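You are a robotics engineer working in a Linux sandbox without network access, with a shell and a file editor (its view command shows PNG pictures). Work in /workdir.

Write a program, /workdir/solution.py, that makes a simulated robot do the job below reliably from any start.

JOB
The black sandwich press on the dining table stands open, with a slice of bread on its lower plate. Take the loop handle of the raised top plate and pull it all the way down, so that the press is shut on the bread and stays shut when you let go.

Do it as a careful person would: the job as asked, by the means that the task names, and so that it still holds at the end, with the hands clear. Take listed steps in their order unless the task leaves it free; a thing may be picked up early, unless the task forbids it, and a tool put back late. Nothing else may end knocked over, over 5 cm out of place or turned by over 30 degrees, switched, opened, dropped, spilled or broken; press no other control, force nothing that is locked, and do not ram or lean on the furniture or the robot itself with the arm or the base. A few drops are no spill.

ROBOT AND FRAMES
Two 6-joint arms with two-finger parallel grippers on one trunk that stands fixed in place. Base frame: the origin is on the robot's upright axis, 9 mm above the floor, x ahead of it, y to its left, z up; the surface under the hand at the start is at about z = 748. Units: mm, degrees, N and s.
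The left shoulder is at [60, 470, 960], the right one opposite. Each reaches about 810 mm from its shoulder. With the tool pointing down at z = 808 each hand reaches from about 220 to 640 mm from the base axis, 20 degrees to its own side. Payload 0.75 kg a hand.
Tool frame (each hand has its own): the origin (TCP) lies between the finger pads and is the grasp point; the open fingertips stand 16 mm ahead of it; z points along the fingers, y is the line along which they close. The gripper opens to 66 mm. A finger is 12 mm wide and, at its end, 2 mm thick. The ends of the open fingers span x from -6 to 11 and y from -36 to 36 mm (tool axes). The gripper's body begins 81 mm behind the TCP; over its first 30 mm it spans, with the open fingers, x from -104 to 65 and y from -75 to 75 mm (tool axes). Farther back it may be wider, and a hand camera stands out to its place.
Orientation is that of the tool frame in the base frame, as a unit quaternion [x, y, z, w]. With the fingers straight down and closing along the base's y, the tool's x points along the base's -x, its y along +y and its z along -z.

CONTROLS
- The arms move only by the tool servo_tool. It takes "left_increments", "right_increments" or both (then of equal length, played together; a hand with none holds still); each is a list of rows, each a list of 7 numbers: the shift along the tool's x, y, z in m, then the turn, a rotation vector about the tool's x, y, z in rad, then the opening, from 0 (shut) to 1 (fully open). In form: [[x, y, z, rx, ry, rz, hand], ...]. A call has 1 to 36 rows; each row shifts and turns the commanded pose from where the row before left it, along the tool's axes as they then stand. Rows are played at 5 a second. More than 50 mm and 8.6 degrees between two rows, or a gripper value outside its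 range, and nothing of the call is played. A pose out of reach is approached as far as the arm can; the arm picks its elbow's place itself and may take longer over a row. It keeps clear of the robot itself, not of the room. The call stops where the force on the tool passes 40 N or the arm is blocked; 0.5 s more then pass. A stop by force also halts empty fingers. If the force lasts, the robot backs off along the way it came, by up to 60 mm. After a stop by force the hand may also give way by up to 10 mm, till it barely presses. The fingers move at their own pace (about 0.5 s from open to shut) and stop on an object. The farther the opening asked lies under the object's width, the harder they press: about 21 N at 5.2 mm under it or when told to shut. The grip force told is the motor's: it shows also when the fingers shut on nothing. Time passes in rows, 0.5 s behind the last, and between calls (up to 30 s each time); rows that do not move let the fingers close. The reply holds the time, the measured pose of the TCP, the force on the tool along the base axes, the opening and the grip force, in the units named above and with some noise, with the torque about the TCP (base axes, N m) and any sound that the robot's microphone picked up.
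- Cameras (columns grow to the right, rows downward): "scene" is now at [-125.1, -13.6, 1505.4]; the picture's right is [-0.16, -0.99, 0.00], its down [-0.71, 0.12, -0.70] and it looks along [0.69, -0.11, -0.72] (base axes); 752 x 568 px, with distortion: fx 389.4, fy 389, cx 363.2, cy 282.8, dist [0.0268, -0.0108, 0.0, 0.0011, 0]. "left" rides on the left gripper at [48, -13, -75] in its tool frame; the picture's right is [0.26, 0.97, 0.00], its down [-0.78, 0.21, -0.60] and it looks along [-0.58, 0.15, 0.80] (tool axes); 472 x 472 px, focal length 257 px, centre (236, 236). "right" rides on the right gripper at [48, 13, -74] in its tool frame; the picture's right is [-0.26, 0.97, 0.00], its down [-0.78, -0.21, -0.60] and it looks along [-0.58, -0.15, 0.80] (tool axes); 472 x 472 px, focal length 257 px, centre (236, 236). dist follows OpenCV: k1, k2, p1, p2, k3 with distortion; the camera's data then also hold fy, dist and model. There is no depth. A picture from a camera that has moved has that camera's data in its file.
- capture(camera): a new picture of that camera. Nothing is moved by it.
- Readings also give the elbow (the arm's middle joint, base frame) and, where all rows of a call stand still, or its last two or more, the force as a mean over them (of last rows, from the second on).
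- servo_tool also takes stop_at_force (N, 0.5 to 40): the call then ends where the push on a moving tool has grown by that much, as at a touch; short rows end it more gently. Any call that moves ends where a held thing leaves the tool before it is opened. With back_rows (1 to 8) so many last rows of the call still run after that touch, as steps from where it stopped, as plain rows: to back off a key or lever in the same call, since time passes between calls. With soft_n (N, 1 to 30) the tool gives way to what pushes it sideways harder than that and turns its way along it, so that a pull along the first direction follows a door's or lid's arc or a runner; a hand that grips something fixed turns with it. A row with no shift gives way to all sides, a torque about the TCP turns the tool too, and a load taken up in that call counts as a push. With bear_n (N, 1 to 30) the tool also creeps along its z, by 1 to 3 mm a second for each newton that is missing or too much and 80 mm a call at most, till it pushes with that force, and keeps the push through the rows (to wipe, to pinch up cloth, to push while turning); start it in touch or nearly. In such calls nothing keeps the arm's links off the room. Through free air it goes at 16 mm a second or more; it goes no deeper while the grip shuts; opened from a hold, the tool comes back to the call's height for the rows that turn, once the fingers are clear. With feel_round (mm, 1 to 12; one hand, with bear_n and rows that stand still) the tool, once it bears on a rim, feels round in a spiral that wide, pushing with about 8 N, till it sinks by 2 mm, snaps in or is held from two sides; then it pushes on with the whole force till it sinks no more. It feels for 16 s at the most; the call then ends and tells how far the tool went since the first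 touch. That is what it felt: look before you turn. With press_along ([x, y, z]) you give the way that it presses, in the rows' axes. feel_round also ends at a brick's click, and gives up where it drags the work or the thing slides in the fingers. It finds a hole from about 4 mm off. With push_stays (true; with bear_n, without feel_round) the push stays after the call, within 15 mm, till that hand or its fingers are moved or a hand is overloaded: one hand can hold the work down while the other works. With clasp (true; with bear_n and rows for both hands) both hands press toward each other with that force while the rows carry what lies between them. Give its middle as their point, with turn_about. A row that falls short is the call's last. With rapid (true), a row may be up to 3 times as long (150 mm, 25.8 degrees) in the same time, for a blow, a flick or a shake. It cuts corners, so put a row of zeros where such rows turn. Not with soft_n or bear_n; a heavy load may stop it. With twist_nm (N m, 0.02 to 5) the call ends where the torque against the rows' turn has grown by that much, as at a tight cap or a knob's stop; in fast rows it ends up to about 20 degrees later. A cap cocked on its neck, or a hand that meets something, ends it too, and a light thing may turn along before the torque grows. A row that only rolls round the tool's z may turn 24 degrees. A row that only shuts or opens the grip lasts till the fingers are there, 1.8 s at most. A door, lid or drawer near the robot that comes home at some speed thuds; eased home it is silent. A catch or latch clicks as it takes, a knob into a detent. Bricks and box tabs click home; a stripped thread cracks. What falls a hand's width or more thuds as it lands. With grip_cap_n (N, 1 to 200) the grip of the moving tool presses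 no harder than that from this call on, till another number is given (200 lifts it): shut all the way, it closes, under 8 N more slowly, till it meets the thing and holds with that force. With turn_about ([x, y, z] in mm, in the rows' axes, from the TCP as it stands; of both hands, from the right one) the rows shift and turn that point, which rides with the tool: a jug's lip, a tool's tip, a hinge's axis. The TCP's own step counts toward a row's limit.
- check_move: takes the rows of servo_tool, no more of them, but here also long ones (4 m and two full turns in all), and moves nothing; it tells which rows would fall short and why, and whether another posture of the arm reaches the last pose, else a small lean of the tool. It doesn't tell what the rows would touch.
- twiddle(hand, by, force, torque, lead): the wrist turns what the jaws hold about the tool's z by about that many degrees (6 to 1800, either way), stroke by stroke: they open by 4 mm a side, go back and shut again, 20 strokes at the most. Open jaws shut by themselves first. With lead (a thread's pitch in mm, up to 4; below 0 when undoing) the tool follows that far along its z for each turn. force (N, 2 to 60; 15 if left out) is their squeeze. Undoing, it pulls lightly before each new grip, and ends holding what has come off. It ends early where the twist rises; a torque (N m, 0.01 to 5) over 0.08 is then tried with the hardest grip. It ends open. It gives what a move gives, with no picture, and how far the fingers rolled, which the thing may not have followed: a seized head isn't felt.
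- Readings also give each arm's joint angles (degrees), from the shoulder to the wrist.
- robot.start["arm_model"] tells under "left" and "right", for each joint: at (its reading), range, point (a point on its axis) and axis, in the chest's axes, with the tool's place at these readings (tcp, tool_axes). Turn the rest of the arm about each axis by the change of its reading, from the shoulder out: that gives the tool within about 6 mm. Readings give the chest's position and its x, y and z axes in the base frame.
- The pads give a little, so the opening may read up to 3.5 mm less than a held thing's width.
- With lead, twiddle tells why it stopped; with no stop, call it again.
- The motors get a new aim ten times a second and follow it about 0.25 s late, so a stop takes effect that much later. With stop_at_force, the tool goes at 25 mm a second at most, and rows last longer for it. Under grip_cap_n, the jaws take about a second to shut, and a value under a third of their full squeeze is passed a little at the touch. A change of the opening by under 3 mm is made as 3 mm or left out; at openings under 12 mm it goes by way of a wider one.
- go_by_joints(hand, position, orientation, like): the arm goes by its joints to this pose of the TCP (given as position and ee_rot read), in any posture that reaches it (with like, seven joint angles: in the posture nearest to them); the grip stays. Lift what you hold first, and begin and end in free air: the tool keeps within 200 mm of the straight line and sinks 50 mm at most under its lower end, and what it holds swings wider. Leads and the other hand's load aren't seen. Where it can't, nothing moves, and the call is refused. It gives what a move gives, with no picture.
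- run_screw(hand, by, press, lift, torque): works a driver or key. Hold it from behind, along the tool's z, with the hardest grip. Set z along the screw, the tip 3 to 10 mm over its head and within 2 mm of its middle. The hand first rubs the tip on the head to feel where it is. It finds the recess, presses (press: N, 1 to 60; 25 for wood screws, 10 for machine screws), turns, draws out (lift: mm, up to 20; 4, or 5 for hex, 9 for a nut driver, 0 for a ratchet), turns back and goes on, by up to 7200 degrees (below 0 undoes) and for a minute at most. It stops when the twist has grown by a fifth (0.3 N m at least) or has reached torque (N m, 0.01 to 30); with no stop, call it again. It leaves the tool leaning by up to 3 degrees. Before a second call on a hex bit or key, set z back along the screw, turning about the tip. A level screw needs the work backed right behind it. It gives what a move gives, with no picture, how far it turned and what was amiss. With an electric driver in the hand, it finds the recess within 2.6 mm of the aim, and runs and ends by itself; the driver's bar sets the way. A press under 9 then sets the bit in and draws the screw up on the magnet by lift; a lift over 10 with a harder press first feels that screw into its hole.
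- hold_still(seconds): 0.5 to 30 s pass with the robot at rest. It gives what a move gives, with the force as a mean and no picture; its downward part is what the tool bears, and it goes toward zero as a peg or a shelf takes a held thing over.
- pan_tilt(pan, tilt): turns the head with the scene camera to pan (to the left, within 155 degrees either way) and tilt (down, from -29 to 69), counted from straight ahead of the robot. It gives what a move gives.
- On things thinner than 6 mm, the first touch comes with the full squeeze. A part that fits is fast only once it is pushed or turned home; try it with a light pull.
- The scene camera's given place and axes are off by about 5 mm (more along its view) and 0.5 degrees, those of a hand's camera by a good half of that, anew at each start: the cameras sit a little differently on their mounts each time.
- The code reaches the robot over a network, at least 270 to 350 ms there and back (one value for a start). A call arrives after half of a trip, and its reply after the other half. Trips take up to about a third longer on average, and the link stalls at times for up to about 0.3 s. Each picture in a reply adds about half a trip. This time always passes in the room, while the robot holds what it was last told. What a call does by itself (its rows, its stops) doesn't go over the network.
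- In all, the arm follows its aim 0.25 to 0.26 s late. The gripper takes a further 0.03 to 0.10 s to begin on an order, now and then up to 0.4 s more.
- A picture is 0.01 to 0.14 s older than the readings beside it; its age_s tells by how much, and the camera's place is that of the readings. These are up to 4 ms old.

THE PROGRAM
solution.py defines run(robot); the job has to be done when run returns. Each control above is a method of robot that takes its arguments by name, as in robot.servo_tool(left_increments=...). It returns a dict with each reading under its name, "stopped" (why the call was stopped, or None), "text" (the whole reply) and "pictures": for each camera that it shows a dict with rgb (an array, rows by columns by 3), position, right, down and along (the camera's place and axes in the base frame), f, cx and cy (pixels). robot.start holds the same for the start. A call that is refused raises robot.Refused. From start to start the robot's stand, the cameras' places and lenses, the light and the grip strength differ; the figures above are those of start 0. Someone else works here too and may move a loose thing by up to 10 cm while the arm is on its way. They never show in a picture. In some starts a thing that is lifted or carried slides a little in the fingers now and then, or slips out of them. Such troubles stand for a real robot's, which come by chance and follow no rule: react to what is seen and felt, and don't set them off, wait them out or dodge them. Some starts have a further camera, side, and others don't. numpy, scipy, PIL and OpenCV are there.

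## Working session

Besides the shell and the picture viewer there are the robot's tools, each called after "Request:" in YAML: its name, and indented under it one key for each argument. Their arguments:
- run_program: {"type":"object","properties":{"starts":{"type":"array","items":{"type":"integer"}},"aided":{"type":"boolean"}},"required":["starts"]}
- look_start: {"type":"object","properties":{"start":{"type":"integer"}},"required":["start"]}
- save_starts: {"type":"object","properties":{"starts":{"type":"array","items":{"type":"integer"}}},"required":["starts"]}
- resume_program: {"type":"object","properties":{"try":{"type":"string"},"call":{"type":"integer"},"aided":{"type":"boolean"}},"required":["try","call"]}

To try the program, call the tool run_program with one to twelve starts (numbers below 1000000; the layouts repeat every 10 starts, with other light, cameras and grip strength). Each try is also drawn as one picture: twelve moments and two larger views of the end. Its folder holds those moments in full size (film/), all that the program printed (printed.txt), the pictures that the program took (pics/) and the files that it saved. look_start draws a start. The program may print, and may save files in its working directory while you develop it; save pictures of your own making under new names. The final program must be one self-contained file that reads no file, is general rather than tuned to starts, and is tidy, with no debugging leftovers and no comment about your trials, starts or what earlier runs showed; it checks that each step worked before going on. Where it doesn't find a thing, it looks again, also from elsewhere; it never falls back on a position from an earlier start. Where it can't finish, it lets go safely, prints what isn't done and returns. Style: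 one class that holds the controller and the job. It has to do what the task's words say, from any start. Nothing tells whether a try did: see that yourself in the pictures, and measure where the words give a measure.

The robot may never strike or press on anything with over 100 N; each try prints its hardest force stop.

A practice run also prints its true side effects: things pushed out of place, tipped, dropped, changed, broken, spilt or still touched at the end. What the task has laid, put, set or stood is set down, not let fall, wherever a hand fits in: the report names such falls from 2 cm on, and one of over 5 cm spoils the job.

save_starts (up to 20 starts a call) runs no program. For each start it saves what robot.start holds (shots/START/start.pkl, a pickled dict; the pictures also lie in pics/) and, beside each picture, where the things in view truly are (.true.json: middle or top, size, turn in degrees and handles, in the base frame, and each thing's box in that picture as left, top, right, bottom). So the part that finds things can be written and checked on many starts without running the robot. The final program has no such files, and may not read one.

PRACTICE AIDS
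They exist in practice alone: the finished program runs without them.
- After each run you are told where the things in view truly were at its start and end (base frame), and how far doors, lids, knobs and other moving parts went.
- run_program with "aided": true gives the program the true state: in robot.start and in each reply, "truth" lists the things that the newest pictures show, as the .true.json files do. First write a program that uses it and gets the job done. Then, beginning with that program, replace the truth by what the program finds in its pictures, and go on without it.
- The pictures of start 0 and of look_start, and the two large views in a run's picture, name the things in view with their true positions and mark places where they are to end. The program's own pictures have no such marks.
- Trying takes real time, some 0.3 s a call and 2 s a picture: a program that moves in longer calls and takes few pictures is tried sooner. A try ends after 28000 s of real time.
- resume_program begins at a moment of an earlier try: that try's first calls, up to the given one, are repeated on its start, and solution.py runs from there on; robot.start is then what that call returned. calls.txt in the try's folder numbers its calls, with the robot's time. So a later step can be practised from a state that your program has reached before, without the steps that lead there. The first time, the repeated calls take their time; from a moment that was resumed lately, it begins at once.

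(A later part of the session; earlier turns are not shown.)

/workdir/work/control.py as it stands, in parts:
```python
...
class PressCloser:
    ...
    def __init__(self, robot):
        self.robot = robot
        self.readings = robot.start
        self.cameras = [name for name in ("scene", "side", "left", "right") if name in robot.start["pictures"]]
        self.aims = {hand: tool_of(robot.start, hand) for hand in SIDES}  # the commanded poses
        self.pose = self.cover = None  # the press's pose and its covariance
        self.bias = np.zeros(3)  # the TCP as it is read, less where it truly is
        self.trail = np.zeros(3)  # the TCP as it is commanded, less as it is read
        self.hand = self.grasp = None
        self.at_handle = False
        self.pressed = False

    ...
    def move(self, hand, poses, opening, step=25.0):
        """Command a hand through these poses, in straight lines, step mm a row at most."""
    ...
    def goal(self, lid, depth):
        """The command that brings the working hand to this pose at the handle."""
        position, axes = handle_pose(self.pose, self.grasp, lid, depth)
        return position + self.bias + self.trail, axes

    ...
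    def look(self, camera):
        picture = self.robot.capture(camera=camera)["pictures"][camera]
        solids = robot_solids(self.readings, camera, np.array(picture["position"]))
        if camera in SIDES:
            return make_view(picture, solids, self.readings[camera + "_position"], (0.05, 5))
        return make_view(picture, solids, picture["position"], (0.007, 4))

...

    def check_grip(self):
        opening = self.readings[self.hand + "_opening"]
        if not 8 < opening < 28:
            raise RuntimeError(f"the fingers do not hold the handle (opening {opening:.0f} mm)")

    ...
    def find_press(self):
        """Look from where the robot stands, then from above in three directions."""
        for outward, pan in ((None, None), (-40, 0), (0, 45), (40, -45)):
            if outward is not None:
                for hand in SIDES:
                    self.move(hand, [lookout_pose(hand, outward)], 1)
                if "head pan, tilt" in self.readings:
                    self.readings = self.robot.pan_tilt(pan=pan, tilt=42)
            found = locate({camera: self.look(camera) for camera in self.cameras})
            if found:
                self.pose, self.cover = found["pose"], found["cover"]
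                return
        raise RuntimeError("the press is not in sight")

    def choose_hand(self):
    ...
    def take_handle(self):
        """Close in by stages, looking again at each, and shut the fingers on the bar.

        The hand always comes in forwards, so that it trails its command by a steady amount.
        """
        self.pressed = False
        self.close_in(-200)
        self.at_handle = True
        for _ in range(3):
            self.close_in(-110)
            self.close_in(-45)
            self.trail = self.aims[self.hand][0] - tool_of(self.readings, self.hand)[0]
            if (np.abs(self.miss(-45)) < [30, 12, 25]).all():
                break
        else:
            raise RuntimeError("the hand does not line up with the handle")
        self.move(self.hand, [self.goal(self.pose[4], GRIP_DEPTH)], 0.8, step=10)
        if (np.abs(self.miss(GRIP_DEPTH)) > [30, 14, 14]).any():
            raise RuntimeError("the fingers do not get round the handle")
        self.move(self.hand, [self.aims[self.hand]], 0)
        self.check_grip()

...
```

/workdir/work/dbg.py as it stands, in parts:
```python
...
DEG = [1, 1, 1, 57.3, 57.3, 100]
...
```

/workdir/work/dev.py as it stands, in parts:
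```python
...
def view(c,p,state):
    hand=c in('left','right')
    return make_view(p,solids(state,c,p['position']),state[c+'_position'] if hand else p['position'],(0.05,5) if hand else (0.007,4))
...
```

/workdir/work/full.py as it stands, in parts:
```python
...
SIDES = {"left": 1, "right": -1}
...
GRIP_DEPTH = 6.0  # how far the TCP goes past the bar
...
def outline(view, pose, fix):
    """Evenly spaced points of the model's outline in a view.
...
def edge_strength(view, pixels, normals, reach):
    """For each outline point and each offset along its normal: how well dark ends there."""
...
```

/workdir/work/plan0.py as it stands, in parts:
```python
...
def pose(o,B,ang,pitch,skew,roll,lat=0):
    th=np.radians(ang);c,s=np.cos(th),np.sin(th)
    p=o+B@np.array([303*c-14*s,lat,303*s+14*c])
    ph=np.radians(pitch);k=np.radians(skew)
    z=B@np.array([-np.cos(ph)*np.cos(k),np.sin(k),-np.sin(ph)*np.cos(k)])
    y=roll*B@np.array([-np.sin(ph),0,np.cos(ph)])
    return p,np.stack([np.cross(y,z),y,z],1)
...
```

```bash
cd /workdir/work; python3 - <<'E'
s=open('control.py').read()
s=s.replace('''        self.bias = np.zeros(3)  # the TCP as it is read''','''        self.sightings = []  # the room cameras' views in which it was found, with their fits
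        self.bias = np.zeros(3)  # the TCP as it is read''')
s=s.replace('''        picture = self.robot.capture(camera=camera)["pictures"][camera]
''','''        picture = dict(self.robot.capture(camera=camera)["pictures"][camera], camera=camera)
''')
s=s.replace('''                self.pose, self.cover = found["pose"], found["cover"]
                return
''','''                self.pose, self.cover = found["pose"], found["cover"]
                self.sightings = [(view, fitted) for view, fitted in found["fits"] if view["camera"] not in SIDES]
                return
''')
s=s.replace('''    def check_grip(self):''','''    def check_unmoved(self):
        """The room's cameras must still show the press's edges where they were found."""
        lost = []
        for before, fitted in self.sightings:
            now = self.look(before["camera"])
            *_, pixels, normals = outline(now, fitted["pose"], fitted["fix"])
            if len(pixels):
                old, new = (edge_strength(view, pixels, normals, 2).max(axis=1) for view in (before, now))
                lost.extend(new[old > 0.5] < 0.25)
        if sum(lost) > max(0.25 * len(lost), 8):
            raise RuntimeError("the press has been moved")

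    def check_grip(self):''')
s=s.replace('''        self.move(self.hand, [self.goal(self.pose[4], GRIP_DEPTH)], 0.8, step=10)
''','''        self.check_unmoved()
        self.move(self.hand, [self.goal(self.pose[4], GRIP_DEPTH)], 0.8, step=10)
''')
open('control.py','w').write(s)
E
cat vision.py control.py > full.py
cat > mkdbg.sh <<'E'
cd /workdir/work; cat vision.py control.py > full.py
sed 's/^        if sum(lost) > max/        print("lost", sum(lost), len(lost))\n&/' full.py | cat - dbg.py $1 > ../solution.py
E
cat > faultB.py <<'E'


_locate = locate
COUNT = [0]


def locate(views):
    COUNT[0] += 1
    f = _locate(views)
    print("look%d" % COUNT[0], f and "%d/%.2f" % (f["score"], f["match"]), f and (f["pose"] * DEG)[[0, 1, 3, 4]].round())
    if f:
        COUNT.append(f)
    return None if COUNT[0] < 4 else f or COUNT[-1]


class Fault(Dbg):
    n = 0

    def swing(self, end):
        real = self.robot.servo_tool
        outer = self

        class Proxy:
            def __getattr__(s, k):
                return getattr(robot, k)

            def servo_tool(s, **kw):
                outer.n += 1
                if outer.n == 2:
                    k = next(iter(kw))
                    r = real(**{k: kw[k][:7]})
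                    r["stopped"] = "test stop"
                    return r
                return real(**kw)
        robot, self.robot = self.robot, Proxy()
        try:
            super().swing(end)
        finally:
            self.robot = robot
E
sh mkdbg.sh faultB.py
```

```text
(no output)
```

Request:
run_program:
  starts: [0,31,142,33,34,35,36,37,38,39]

```text
start 0: the program ran to its end; ended at 81 s after 49 calls; force stops 0; side effects: none; picture: runs/013_start0/film.png
truly, at the start (base frame, mm): sandwich press plate middle [610.0, -83.0, 954.0], turned to 100.0 degrees (shut 0.0, open 100.0)
truly, at the end (base frame, mm): sandwich press plate middle [422.0, -66.0, 842.0], turned to 0.7 degrees (shut 0.0, open 100.0); sandwich press middle [444.0, -67.0, 781.0], turned -94.0 degrees
truly, parts that move: sandwich press plate turns from 0 (shut) to 100 (open) degrees: 100 at the start, 0.3 to 100 on the way, 0.7 at the end; sandwich press switch turns from -7 (shut) to 7 (open) degrees: -7 at the start, -7 to -7 on the way, -7 at the end
maxF 25 | look1 185/0.90 [570. -83.  -6. 102.] | look2 350/0.78 [567. -87.  -6. 102.] | look3 166/0.81 [572. -69.  -6.  99.] | look4 190/0.82 [570. -80.  -5.  99.] | found [570.2 -80.1 819.   -5.   98.8 100.1] | hand right -1 -18 10 | lost 2 94 | check [571.9 -78.5 819.2  -5.2   0.7 100.5] sc 156 m0.87 ['97/113', '78/88'] | Done: the press is shut and the hands are clear.

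start 31: the program ran to its end; ended at 86 s after 53 calls; force stops 0; side effects: none; picture: runs/013_start31/film.png
truly, at the start (base frame, mm): sandwich press plate middle [633.0, -129.0, 954.0], turned to 100.0 degrees (shut 0.0, open 100.0)
truly, at the end (base frame, mm): sandwich press plate middle [440.0, -120.0, 843.0], turned to 0.7 degrees (shut 0.0, open 100.0); sandwich press middle [463.0, -120.0, 782.0], turned -91.0 degrees
truly, parts that move: sandwich press plate turns from 0 (shut) to 100 (open) degrees: 100 at the start, -0 to 100 on the way, 0.7 at the end; sandwich press switch turns from -7 (shut) to 7 (open) degrees: -7 at the start, -7 to -7 on the way, -7 at the end
maxF 26 | look1 348/0.85 [ 574. -119.   -4.  101.] | look2 500/0.82 [ 574. -132.   -5.  101.] | look3 376/0.90 [ 574. -117.   -4.  101.] | look4 277/0.86 [ 576. -122.   -4.  101.] | found [ 576.2 -121.7  819.5   -4.3  100.9   99.1] | hand right -1 -12 14 | lost 3 116 | check [ 588.5 -125.   810.6   -2.1   -1.4  100.3] sc 167 m0.73 ['150/233', '77/79'] | Done: the press is shut and the hands are clear.

start 142: the program ran to its end; ended at 91 s after 49 calls; force stops 0; side effects: none; picture: runs/013_start142/film.png
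truly, at the start (base frame, mm): sandwich press plate middle [658.0, -152.0, 955.0], turned to 100.0 degrees (shut 0.0, open 100.0)
truly, at the end (base frame, mm): sandwich press plate middle [469.0, -138.0, 844.0], turned to 0.8 degrees (shut 0.0, open 100.0); sandwich press switch middle [349.0, -242.0, 777.0], turned to -7.0 degrees (shut -7.0, open 7.0); sandwich press middle [492.0, -139.0, 783.0], turned -93.0 degrees
truly, parts that move: sandwich press plate turns from 0 (shut) to 100 (open) degrees: 100 at the start, 0.2 to 100 on the way, 0.8 at the end; sandwich press switch turns from -7 (shut) to 7 (open) degrees: -7 at the start, -7 to -7 on the way, -7 at the end
maxF 27 | look1 None None | look2 164/0.65 [ 608. -142.   -4.  101.] | look3 None None | look4 None None | found [ 608.3 -141.7  816.4   -4.3  101.4   99.4] | hand right -1 -15 10 | lost 0 47 | check [ 598.1 -143.   829.    -4.2    1.9   98.9] sc 133 m0.82 ['119/136', '39/57'] | Done: the press is shut and the hands are clear.

start 33: the program ran to its end; ended at 84 s after 52 calls; force stops 0; side effects: none; picture: runs/013_start33/film.png
truly, at the start (base frame, mm): sandwich press plate middle [613.0, -62.0, 963.0], turned to 100.0 degrees (shut 0.0, open 100.0); fruit bowl middle [540.0, 457.0, 941.0], turned -57.0 degrees
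truly, at the end (base frame, mm): sandwich press plate middle [414.0, -45.0, 853.0], turned to 1.1 degrees (shut 0.0, open 100.0); sandwich press middle [436.0, -48.0, 791.0], turned -98.0 degrees
truly, parts that move: sandwich press plate turns from 0 (shut) to 100 (open) degrees: 100 at the start, 0.7 to 100 on the way, 1.1 at the end; sandwich press switch turns from -7 (shut) to 7 (open) degrees: -7 at the start, -7 to -7 on the way, -7 at the end
maxF 25 | look1 173/0.68 [577. -68.  -1. 101.] | look2 259/0.72 [576. -61.  -2. 100.] | look3 166/0.75 [574. -68.  -1. 101.] | look4 135/0.72 [579. -69.  -2. 101.] | found [578.5 -68.8 817.6  -2.4 100.9 100.6] | hand right -1 -18 10 | lost 2 60 | check [547.9 -66.5 832.5  -7.2   2.4 100.3] sc 96 m0.71 ['71/114', '64/76'] | Done: the press is shut and the hands are clear.

start 34: the program ran to its end; ended at 114 s after 83 calls; force stops 0; side effects: none; picture: runs/013_start34/film.png
truly, at the start (base frame, mm): sandwich press plate middle [696.0, 596.0, 968.0], turned to 100.0 degrees (shut 0.0, open 100.0); sandwich press switch middle [405.0, 463.0, 790.0], turned to -7.0 degrees (shut -7.0, open 7.0); slice of bread middle [516.0, 582.0, 827.0]; thick envelope middle [298.0, -810.0, 885.0], turned 85.0 degrees; thick envelope middle [300.0, -807.0, 877.0], turned 96.0 degrees; thick envelope middle [293.0, -797.0, 861.0], turned 99.0 degrees; sandwich press middle [534.0, 583.0, 795.0], turned -86.0 degrees; thick envelope middle [294.0, -807.0, 865.0], turned 105.0 degrees; thick envelope middle [300.0, -822.0, 881.0], turned 86.0 degrees; thick envelope middle [312.0, -812.0, 869.0], turned 84.0 degrees
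truly, at the end (base frame, mm): sandwich press plate middle [509.0, 569.0, 856.0], turned to 0.7 degrees (shut 0.0, open 100.0); sandwich press middle [532.0, 574.0, 795.0], turned -78.0 degrees; first dresser drawer middle [332.0, -948.0, 1305.0], slid to 0.0 (shut 0.0, open 150.0); second dresser drawer middle [147.0, -962.0, 1305.0], slid to 0.0 (shut 0.0, open 150.0); thick envelope middle [298.0, -810.0, 885.0], turned 85.0 degrees
truly, parts that move: sandwich press plate turns from 0 (shut) to 100 (open) degrees: 100 at the start, -0 to 100 on the way, 0.7 at the end; sandwich press switch turns from -7 (shut) to 7 (open) degrees: -7 at the start, -7 to -7 on the way, -7 at the end; first dresser drawer slides from 0 (shut) to 150 (open) mm: 0 at the start, 0 to 0 on the way, 0 at the end; second dresser drawer slides from 0 (shut) to 150 (open) mm: 0 at the start, 0 to 0 on the way, 0 at the end
maxF 22 | look1 488/0.88 [661. 599.   5. 100.] | look2 384/0.87 [679. 597.   5.  99.] | look3 469/0.88 [668. 595.   5. 100.] | look4 203/0.80 [674. 596.   5. 100.] | found [674.  596.2 821.    4.6  99.6 101.6] | hand left -1 -3 14 | lost 0 109 | check [669.8 594.8 825.2   8.5   6.2 100.9] sc 222 m0.79 ['119/149', '84/115', '72/86'] | Setback: the lid does not look shut. | look5 245/0.79 [670. 599.   9.   8.] | found [669.6 599.2 806.9   8.7   8.4 101.1] | hand left -1 -3 22 | Setback: the handle is not where it was seen. | look6 236/0.78 [666. 596.   9.   0.] | found [666.5 595.8 825.5   9.1   0.3 101.3] | hand left -1 0 22 | lost 0 79 | check [655.5 599.2 833.6  10.5   0.1 101. ] sc 209 m0.74 ['133/178', '63/105', '83/96'] | Done: the press is shut and the hands are clear.

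start 35: the program ran to its end; ended at 87 s after 54 calls; force stops 0; side effects: none; picture: runs/013_start35/film.png
truly, at the start (base frame, mm): sandwich press plate middle [601.0, -549.0, 962.0], turned to 100.0 degrees (shut 0.0, open 100.0); sandwich press switch middle [319.0, -399.0, 784.0], turned to -7.0 degrees (shut -7.0, open 7.0); slice of bread middle [480.0, -414.0, 821.0]; sandwich press middle [492.0, -428.0, 790.0], turned -138.0 degrees
truly, at the end (base frame, mm): sandwich press plate middle [471.0, -397.0, 851.0], turned to 0.7 degrees (shut 0.0, open 100.0); sandwich press middle [486.0, -414.0, 790.0], turned -140.0 degrees
truly, parts that move: sandwich press plate turns from 0 (shut) to 100 (open) degrees: 100 at the start, -0 to 100 on the way, 0.7 at the end; sandwich press switch turns from -7 (shut) to 7 (open) degrees: -7 at the start, -7 to -7 on the way, -7 at the end
maxF 21 | look1 367/0.78 [ 568. -518.  -49.  101.] | look2 261/0.75 [ 577. -528.  -49.  100.] | look3 335/0.77 [ 571. -520.  -49.  101.] | look4 271/0.74 [ 573. -515.  -49.  101.] | found [ 573.4 -514.7  814.4  -48.7  100.8   99.6] | hand right -1 -9 22 | lost 2 144 | check [ 574.4 -511.4  833.8  -50.6   -0.3   99.3] sc 226 m0.91 ['91/100', '101/114', '52/55'] | Done: the press is shut and the hands are clear.

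start 36: the program ran to its end; ended at 89 s after 54 calls; force stops 0; side effects: none; picture: runs/013_start36/film.png
truly, at the start (base frame, mm): sandwich press plate middle [686.0, 195.0, 955.0], turned to 100.0 degrees (shut 0.0, open 100.0)
truly, at the end (base frame, mm): sandwich press plate middle [495.0, 182.0, 843.0], turned to 0.6 degrees (shut 0.0, open 100.0); sandwich press switch middle [391.0, 63.0, 777.0], turned to -7.0 degrees (shut -7.0, open 7.0); sandwich press middle [518.0, 184.0, 782.0], turned -85.0 degrees
truly, parts that move: sandwich press plate turns from 0 (shut) to 100 (open) degrees: 100 at the start, -0 to 100 on the way, 0.6 at the end; sandwich press switch turns from -7 (shut) to 7 (open) degrees: -7 at the start, -7 to -7 on the way, -7 at the end
maxF 21 | look1 287/0.82 [644. 179.   1. 100.] | look2 427/0.86 [655. 190.   2. 100.] | look3 340/0.84 [647. 182.   1. 100.] | look4 285/0.85 [647. 186.   1. 100.] | found [647.1 186.2 818.4   1.5  99.7 100.1] | hand left 1 12 10 | lost 1 129 | check [653.7 186.3 811.4   4.9  -0.6 101.2] sc 200 m0.83 ['90/106', '56/58', '88/118'] | Done: the press is shut and the hands are clear.

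start 37: the program ran to its end; ended at 82 s after 44 calls; force stops 0; side effects: none; picture: runs/013_start37/film.png
truly, at the start (base frame, mm): sandwich press plate middle [608.0, -130.0, 966.0], turned to 81.7 degrees (shut 0.0, open 100.0); sandwich press switch middle [356.0, -247.0, 780.0], turned to -7.0 degrees (shut -7.0, open 7.0); fruit bowl middle [544.0, 383.0, 935.0], turned -53.0 degrees
truly, at the end (base frame, mm): sandwich press plate middle [464.0, -136.0, 847.0], turned to 1.0 degrees (shut 0.0, open 100.0); sandwich press switch middle [356.0, -251.0, 780.0], turned to -7.0 degrees (shut -7.0, open 7.0); sandwich press middle [487.0, -134.0, 786.0], turned -87.0 degrees
truly, parts that move: sandwich press plate turns from 0 (shut) to 100 (open) degrees: 81.7 at the start, 0.7 to 81.9 on the way, 1 at the end; sandwich press switch turns from -7 (shut) to 7 (open) degrees: -7 at the start, -7 to -7 on the way, -7 at the end
maxF 20 | look1 162/0.84 [ 591. -127.    2.   82.] | look2 322/0.81 [ 608. -114.    2.   83.] | look3 134/0.79 [ 608. -107.    2.   83.] | look4 None None | found [ 608.4 -106.8  812.3    2.    83.3  101.3] | hand right -1 -12 22 | lost 0 42 | check [ 608.5 -118.3  827.2    3.2   -0.3   99.6] sc 168 m0.92 ['132/134', '47/60'] | Done: the press is shut and the hands are clear.

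start 38: the program ran to its end; ended at 84 s after 52 calls; force stops 0; side effects: none; picture: runs/013_start38/film.png
truly, at the start (base frame, mm): sandwich press plate middle [623.0, -891.0, 971.0], turned to 100.0 degrees (shut 0.0, open 100.0); sandwich press switch middle [323.0, -781.0, 793.0], turned to -7.0 degrees (shut -7.0, open 7.0)
truly, at the end (base frame, mm): sandwich press plate middle [478.0, -755.0, 860.0], turned to 0.7 degrees (shut 0.0, open 100.0); sandwich press switch middle [320.0, -748.0, 793.0], turned to -7.0 degrees (shut -7.0, open 7.0); sandwich press middle [494.0, -771.0, 799.0], turned -137.0 degrees
truly, parts that move: sandwich press plate turns from 0 (shut) to 100 (open) degrees: 100 at the start, -0 to 100 on the way, 0.7 at the end; sandwich press switch turns from -7 (shut) to 7 (open) degrees: -7 at the start, -7 to -7 on the way, -7 at the end
maxF 33 | look1 351/0.86 [ 594. -859.  -40.  100.] | look2 279/0.88 [ 610. -863.  -41.  100.] | look3 307/0.81 [ 605. -866.  -41.  100.] | look4 358/0.80 [ 597. -862.  -41.  100.] | found [ 596.6 -862.4  826.6  -40.6   99.9  100.7] | hand right -1 -3 10 | lost 1 172 | check [ 588.8 -850.7  831.6  -44.7    0.8  100.7] sc 184 m0.79 ['98/110', '67/103', '61/73'] | Done: the press is shut and the hands are clear.

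start 39: the program ran to its end; ended at 85 s after 51 calls; force stops 0; side effects: none; picture: runs/013_start39/film.png
truly, at the start (base frame, mm): sandwich press plate middle [635.0, 182.0, 955.0], turned to 100.0 degrees (shut 0.0, open 100.0)
truly, at the end (base frame, mm): sandwich press plate middle [446.0, 166.0, 844.0], turned to 0.7 degrees (shut 0.0, open 100.0); sandwich press middle [469.0, 167.0, 783.0], turned -86.0 degrees
truly, parts that move: sandwich press plate turns from 0 (shut) to 100 (open) degrees: 100 at the start, 0.2 to 100 on the way, 0.7 at the end; sandwich press switch turns from -7 (shut) to 7 (open) degrees: -7 at the start, -7 to -7 on the way, -7 at the end
maxF 26 | look1 333/0.83 [583. 175.   6. 100.] | look2 408/0.80 [578. 177.   6. 101.] | look3 352/0.83 [584. 167.   6. 100.] | look4 296/0.82 [580. 177.   6. 100.] | found [580.  177.4 814.8   6.  100.3  99.5] | hand left 1 6 22 | lost 4 134 | check [571.4 173.5 816.4   4.    2.3  99.7] sc 234 m0.89 ['118/138', '44/48', '94/101'] | Done: the press is shut and the hands are clear.
```

```bash
cd /workdir/work; wc -l vision.py control.py; cat vision.py
```

```text
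  301 vision.py
  308 control.py
  609 total
"""Shut an open sandwich press: take its loop handle and pull the top plate down.

The press is found by fitting the outline of a simple solid model to the pictures.
Its pose is [x, y, z of the hinge's middle, yaw, lid angle, size factor] (mm, rad).
The model's axes start at the hinge: x to the front, y along the hinge, z up; the
lid's axes are the same when it is shut.
"""
import itertools

import cv2
import numpy as np
from scipy.ndimage import gaussian_filter1d
from scipy.spatial.transform import Rotation

BASE, LID = 0, 1
BAR = np.array([303.5, 0.0, 13.0])  # middle of the handle's bar, in the lid's axes
PARTS = [  # rounded boxes: (axes, low corner, high corner, edge radius)
    (LID, (293.1, -95, 2.6), (313.9, 95, 23.4), 10.4),  # handle bar
    (LID, (235, 94.1, 2.6), (294, 114.9, 23.4), 10.4),  # handle legs
    (LID, (235, -114.9, 2.6), (294, -94.1, 23.4), 10.4),
    (LID, (29, -145.5, -2), (248, 145.5, 43), 10),  # top plate
    (LID, (-8, -71, -8), (45, 71, 24), 5),  # hinge arm
    (BASE, (-11, -87, -66), (45, 87, 0), 7),  # hinge block
    (BASE, (28, -145.5, -66), (248, 145.5, -15), 8),  # lower plate
]
HANDLE_BAR = 0  # index in PARTS
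HINGE_Z = 748.0 + 71.0  # nominal table height plus the hinge's height over it
ROUGH = np.diag([20, 20, 14, 0.09, 0.14, 0.02]) ** 2  # covariance of a searched pose
DRIFT = np.diag([4, 4, 2, 0.01, 0.005, 0]) ** 2  # added to the covariance between two looks
UP = np.array([0.0, 0.0, 1.0])

SIDES = {"left": 1, "right": -1}
SHOULDER = np.array([60.0, 470.0, 960.0])  # the left one
HEAD = np.array([-160.0, 0.0, 1510.0])
WRIST = 200.0  # from the wrist's centre to the TCP

LEVELLING = 0.43  # how far the fingers usually level for each rad that the lid is raised
GRIP_DEPTH = 6.0  # how far the TCP goes past the bar
CREEP = 7.0  # how far the bar rolls into the fingers for each rad that the lid turns
SHUT = np.radians(5)  # the most that a lid resting on the bread may measure
ATTEMPTS = 5


def turn(vector):
    return Rotation.from_rotvec(vector).as_matrix()


def grid(xs, ys, zs):
    return np.array(list(itertools.product(xs, ys, zs)), float)


def corners(low, high):
    return grid(*zip(low, high))


def axes_of(pose):
    """Scaled axes (as columns) of the press's base and of its lid."""
    base = turn(UP * (pose[3] + np.pi)) * pose[5]
    return np.array([base, base @ turn([0, -pose[4], 0])])


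def place(pose, frames, points):
    """Model points, each in the axes that frames names, in the robot's base frame."""
    return pose[:3] + np.einsum("nij,nj->ni", axes_of(pose)[frames], points)


def project(picture, points):
    """Pixels and depths of points in the base frame."""
    axes = np.array([picture["right"], picture["down"], picture["along"]])
    local = (points - picture["position"]) @ axes.T
    depth = local[..., 2]
    x, y = (np.clip(local[..., k] / np.maximum(depth, 1), -20, 20) for k in (0, 1))
    if picture.get("dist") is not None:
        k1, k2, p1, p2, k3 = picture["dist"]
        r = np.minimum(x * x + y * y, 3)
        gain = 1 + r * (k1 + r * (k2 + r * k3))
        x, y = (x * gain + 2 * p1 * x * y + p2 * (r + 2 * x * x),
                y * gain + 2 * p2 * x * y + p1 * (r + 2 * y * y))
    fy = picture.get("fy", picture["f"])
    return np.stack([picture["f"] * x + picture["cx"], fy * y + picture["cy"]], -1), depth


def sample(image, pixels):
    """The image's values at these pixels; 0 outside it."""
    maps = pixels.reshape(len(pixels), -1, 2).astype(np.float32)
    return cv2.remap(image, maps, None, cv2.INTER_LINEAR).reshape(pixels.shape[:-1])


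def make_view(picture, solids, hub, doubt):
    """Prepare a picture. solids: convex point sets to blank out (the robot itself).

    The camera's given pose may be off by a turn about hub and a shift: doubt holds
    their usual sizes (rad, mm), and "fix" gets their values once the view is fitted.
    """
    value = picture["rgb"].max(axis=2).astype(np.float32)
    free = np.zeros(value.shape, np.uint8)
    free[2:-2, 2:-2] = 1
    for solid in solids:
        pixels, depth = project(picture, solid)
        if (depth > 10).sum() > 2:
            cv2.fillConvexPoly(free, cv2.convexHull(pixels[depth > 10].astype(np.int32)), 0)
    white = max(np.percentile(value[free > 0], 90), 60.0) if free.any() else 255.0
    value = cv2.morphologyEx(cv2.GaussianBlur(value, (0, 0), 0.7), cv2.MORPH_OPEN, np.ones((3, 3)))
    light = value / np.float32(white)
    dark = np.tanh(np.log(0.36 / (light + 0.01)) / 0.3).astype(np.float32)
    return dict(picture, light=light, dark=dark, free=free.astype(np.float32), hub=np.array(hub, float),
                doubt=np.repeat(doubt, 3), fix=np.zeros(6))


def as_seen(view, fix, points):
    """Where true points seem to be, going by the camera's given pose."""
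    return view["hub"] + (points - view["hub"]) @ turn(fix[:3]).T + fix[3:]


def search(views, centre, spans, yaws, lids, count):
    """The likeliest poses on a grid: dark body, light all round it, light bread."""
    step, rim = 12.0, 32
    xs, ys = (c + step * np.arange(-(s // step) - rim, s // step + rim + 1) for c, s in zip(centre, spans))
    blurred = [cv2.GaussianBlur(v["dark"] * v["free"], (0, 0), 2.0) for v in views]
    layers = {}

    def layer(level):
        if level not in layers:
            points = np.stack(np.meshgrid(xs, ys, centre[2] + step * level, indexing="ij"), -1)[:, :, 0]
            seen = [project(view, points) for view in views]
            layers[level] = sum(sample(b, px) * (depth > 20) for b, (px, depth) in zip(blurred, seen))
        return layers[level]

    across = (-120, -60, 0, 60, 120)
    groups = [
        (BASE, 0.5, np.vstack([grid((55, 135, 220), (-125, -90, 90, 125), (-14,)), grid((5, 222), (-50, 0, 50), (-14,))])),
        (LID, 0.4, grid((60, 115, 170, 225), across, (10,))),
        (LID, 0.1, grid((BAR[0],), (-80, -40, 0, 40, 80), (BAR[2],))),
        (BASE, -0.35, np.vstack([grid((60, 135, 210), (-185, 185), (-35,)), grid((285,), across, (-40,))])),
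        (LID, -0.35, np.vstack([grid((60, 140, 220), (-180, 180), (20,)), grid((335,), across, (14,))])),
        (BASE, -0.3, grid((110, 135, 160), (-25, 0, 25), (0,))),
    ]
    found = []
    for yaw, lid in itertools.product(yaws, lids):
        axes = axes_of([0, 0, 0, yaw, lid, 1])
        score = np.zeros((len(xs) - 2 * rim, len(ys) - 2 * rim), np.float32)
        for frame, weight, points in groups if lid > 0.7 else groups[:-1]:
            for i, j, level in np.rint(points @ axes[frame].T / step).astype(int):
                score += weight / len(points) * layer(level)[rim + i:len(xs) - rim + i, rim + j:len(ys) - rim + j]
        for i, j in zip(*np.nonzero(score == cv2.dilate(score, np.ones((15, 15))))):
            if score[i, j] > 0.3:
                found.append((score[i, j], [xs[rim + i], ys[rim + j], centre[2], yaw, lid, 1.0]))
    best = []
    for _, pose in sorted(found, key=lambda item: -item[0]):
        if all((np.abs(np.subtract(pose, other))[:5] > [50, 50, 50, 0.3, 0.35]).any() for other in best):
            best.append(np.array(pose))
            if len(best) == count:
                break
    return best


def grazing_edges(part, eye):
    """(middle, direction, half length, normal) of each line where sight grazes a part."""
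    _, low, high, radius = part
    middle, core = np.add(low, high) / 2, np.maximum(np.subtract(high, low) / 2 - radius, 0)
    for k, si, sj in itertools.product(range(3), (-1, 1), (-1, 1)):
        i, j = (k + 1) % 3, (k + 2) % 3
        point = middle.copy()
        point[[i, j]] += si * core[i], sj * core[j]
        sight = eye - point
        distance = np.hypot(sight[i], sight[j])
        for sign in (-1, 1) if distance > radius else ():
            angle = np.arctan2(sight[j], sight[i]) + sign * np.arccos(radius / distance)
            normal = np.zeros(3)
            normal[[i, j]] = np.cos(angle), np.sin(angle)
            if normal[i] * si >= 0 and normal[j] * sj >= 0:
                yield point + radius * normal, np.eye(3)[k], core[k], normal


def outline(view, pose, fix):
    """Evenly spaced points of the model's outline in a view.

    Gives their parts, axes and model coordinates, their pixels and outward normals.
    """
    axes = axes_of(pose)
    eye = view["hub"] + (view["position"] - view["hub"] - fix[3:]) @ turn(fix[:3])
    rows, cones = [], []
    for index, part in enumerate(PARTS):
        edges = list(grazing_edges(part, np.linalg.solve(axes[part[0]], eye - pose[:3])))
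        cones.append(np.reshape([axes[part[0]] @ edge[3] for edge in edges], (-1, 3)))
        for middle, direction, half, normal in edges:
            for shift in np.arange(1 - half, half, 1.5):
                rows.append([index, part[0], *(middle + shift * direction), *direction, *normal])
    rows = np.array(rows)
    parts, frames, points = rows[:, 0].astype(int), rows[:, 1].astype(int), rows[:, 2:5]

    def pixels_of(model_points):
        return project(view, as_seen(view, fix, place(pose, frames, model_points)))

    pixels, depth = pixels_of(points)
    outside = points + rows[:, 8:11] * np.abs(depth[:, None]) * 3 / view["f"]
    along = pixels_of(points + 1.5 * rows[:, 5:8])[0] - pixels
    length = np.linalg.norm(along, axis=1) + 1e-9
    normals = along[:, ::-1] * [1, -1] / length[:, None]
    normals *= np.sign(np.sum(normals * (pixels_of(outside)[0] - pixels), axis=1))[:, None]
    keep = (depth > 15) & (sample(view["free"], pixels) > 0.99)
    rays = place(pose, frames, outside) - eye
    for cone in cones:
        if len(cone):
            keep &= (rays @ cone.T > 0).any(axis=1)
    keep &= np.diff(np.cumsum(length * keep) // 4, prepend=0) > 0
    return parts[keep], frames[keep], points[keep], pixels[keep], normals[keep]


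def edge_strength(view, pixels, normals, reach):
    """For each outline point and each offset along its normal: how well dark ends there."""
    offsets = np.arange(-reach - 6, reach + 7)
    line = pixels[:, None] + offsets[:, None] * normals[:, None]
    beside = [line + k * normals[:, None, ::-1] * [1, -1] for k in (-2, 0, 2)]
    light = np.mean([sample(view["light"], row) for row in beside], axis=0)
    dark, free = sample(view["dark"], line), sample(view["free"], line) > 0.99

    def at(values, shift):
        return values[:, 6 + shift:len(offsets) - 6 + shift]

    rise = (at(light, 1) - at(light, -1)) / (at(light, 3) + at(light, -3) + 0.1)
    inside = 0.5 + (at(dark, -3) + at(dark, -5)) / 4
    strength = np.tanh(np.maximum(rise, 0) / 0.35) * (0.15 + 0.85 * inside)
    return strength * at(free, -3) * at(free, 3)


def settle(strength, slopes, mean, cover, starts, widths):
    """Climb from each start to the change of state that puts the outline on edges."""
    reach = strength.shape[1] // 2
    offsets = np.arange(-reach, reach + 1)
    weight = min(1.0, 40 / len(slopes))
    prior = np.linalg.inv(cover)
    results = []
    for change in starts:
        for width in np.repeat(widths, 3):
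            near = strength ** 2 * np.exp(-0.5 * ((offsets - (slopes @ change)[:, None]) / width) ** 2)
            total = near.sum(axis=1)
            trust = weight * total / (total + 0.3) / (0.5 * width + 0.6) ** 2
            targets = near @ offsets / (total + 1e-9)
            information = prior + slopes.T @ (trust[:, None] * slopes)
            change = np.linalg.solve(information, prior @ mean + slopes.T @ (trust * targets))
        gain = 3 * weight * np.sum(total / (total + 0.7)) - 0.5 * (change - mean) @ prior @ (change - mean)
        results.append((gain, change, information))
    return max(results, key=lambda result: result[0])[1:]


def fit(view, pose, cover):
    """Refine a pose with its covariance, and the camera's error, by one view.

    Gives None if too little of the press is in view. "match" is the share of the
    outline that lies on edges, "bar" the same for the handle's bar alone.
    """
    prior_mean = np.r_[pose, np.zeros(6)]
    prior_cover = np.diag(np.r_[np.zeros(6), view["doubt"] ** 2])
    prior_cover[:6, :6] = cover
    state, random = prior_mean.copy(), np.random.default_rng(0)
    steps = np.diag([0.1, 0.1, 0.1, 1e-3, 1e-3, 1e-3] + [1e-3] * 3 + [0.1] * 3)
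    for stage in range(5):
        parts, frames, points, pixels, normals = outline(view, state[:6], state[6:])
        if len(points) < 25:
            return None
        if stage == 4:
            break
        moved = [project(view, as_seen(view, s[6:], place(s[:6], frames, points)))[0] for s in state + steps]
        slopes = np.sum((np.array(moved) - pixels) * normals, axis=2).T / steps.diagonal()
        starts, widths, reach = [np.zeros(12)], [2.5, 1.5], 10
        if stage < 2:
            spread = np.median(np.sqrt(np.sum(slopes @ prior_cover * slopes, axis=1))) / (1 + 2 * stage)
            reach = int(np.clip(4 * spread, 12, 110))
            widths = np.geomspace(max(spread / 3, 2.5), 1.5, 4)
        strength = edge_strength(view, pixels, normals, reach)
        if stage < 2:
            draws = random.multivariate_normal(np.zeros(12), prior_cover, 3000) * 1.3 / (1 + 2 * stage)
            smooth = gaussian_filter1d(strength, widths[0], axis=1, mode="constant")
            columns = np.clip(np.rint(draws @ slopes.T).astype(int) + reach, 0, 2 * reach)
            scores = smooth[np.arange(len(points)), columns].sum(axis=1)
            starts += list(draws[np.argsort(-scores)[:10]])
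        change, information = settle(strength, slopes, prior_mean - state, prior_cover, starts, widths)
        state += change
    hits = edge_strength(view, pixels, normals, 2).max(axis=1) > 0.33
    on_bar = hits[parts == HANDLE_BAR]
    offset = state - prior_mean
    return dict(pose=state[:6], fix=state[6:], cover=np.linalg.inv(information)[:6, :6],
                match=hits.mean(), hits=hits.sum(), points=len(hits), bar=on_bar.sum() / max(len(on_bar), 10),
                surprise=np.sqrt(offset @ np.linalg.solve(prior_cover, offset)))


def fit_all(views, pose, cover):
    """Fit the views one after another; a view that disagrees counts against the pose."""
    result = dict(pose=pose, cover=cover, hits=0, points=0, fits=[])
    for view in views:
        found = fit(view, result["pose"], result["cover"])
        if found:
            result["hits"] += found["hits"]
            result["points"] += found["points"]
            if found["match"] > 0.4:
                result.update(pose=found["pose"], cover=found["cover"])
                result["fits"].append((view, found))
    result["match"] = result["hits"] / max(result["points"], 1)
    result["score"] = result["hits"] - 0.7 * (result["points"] - result["hits"])
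    return result
```

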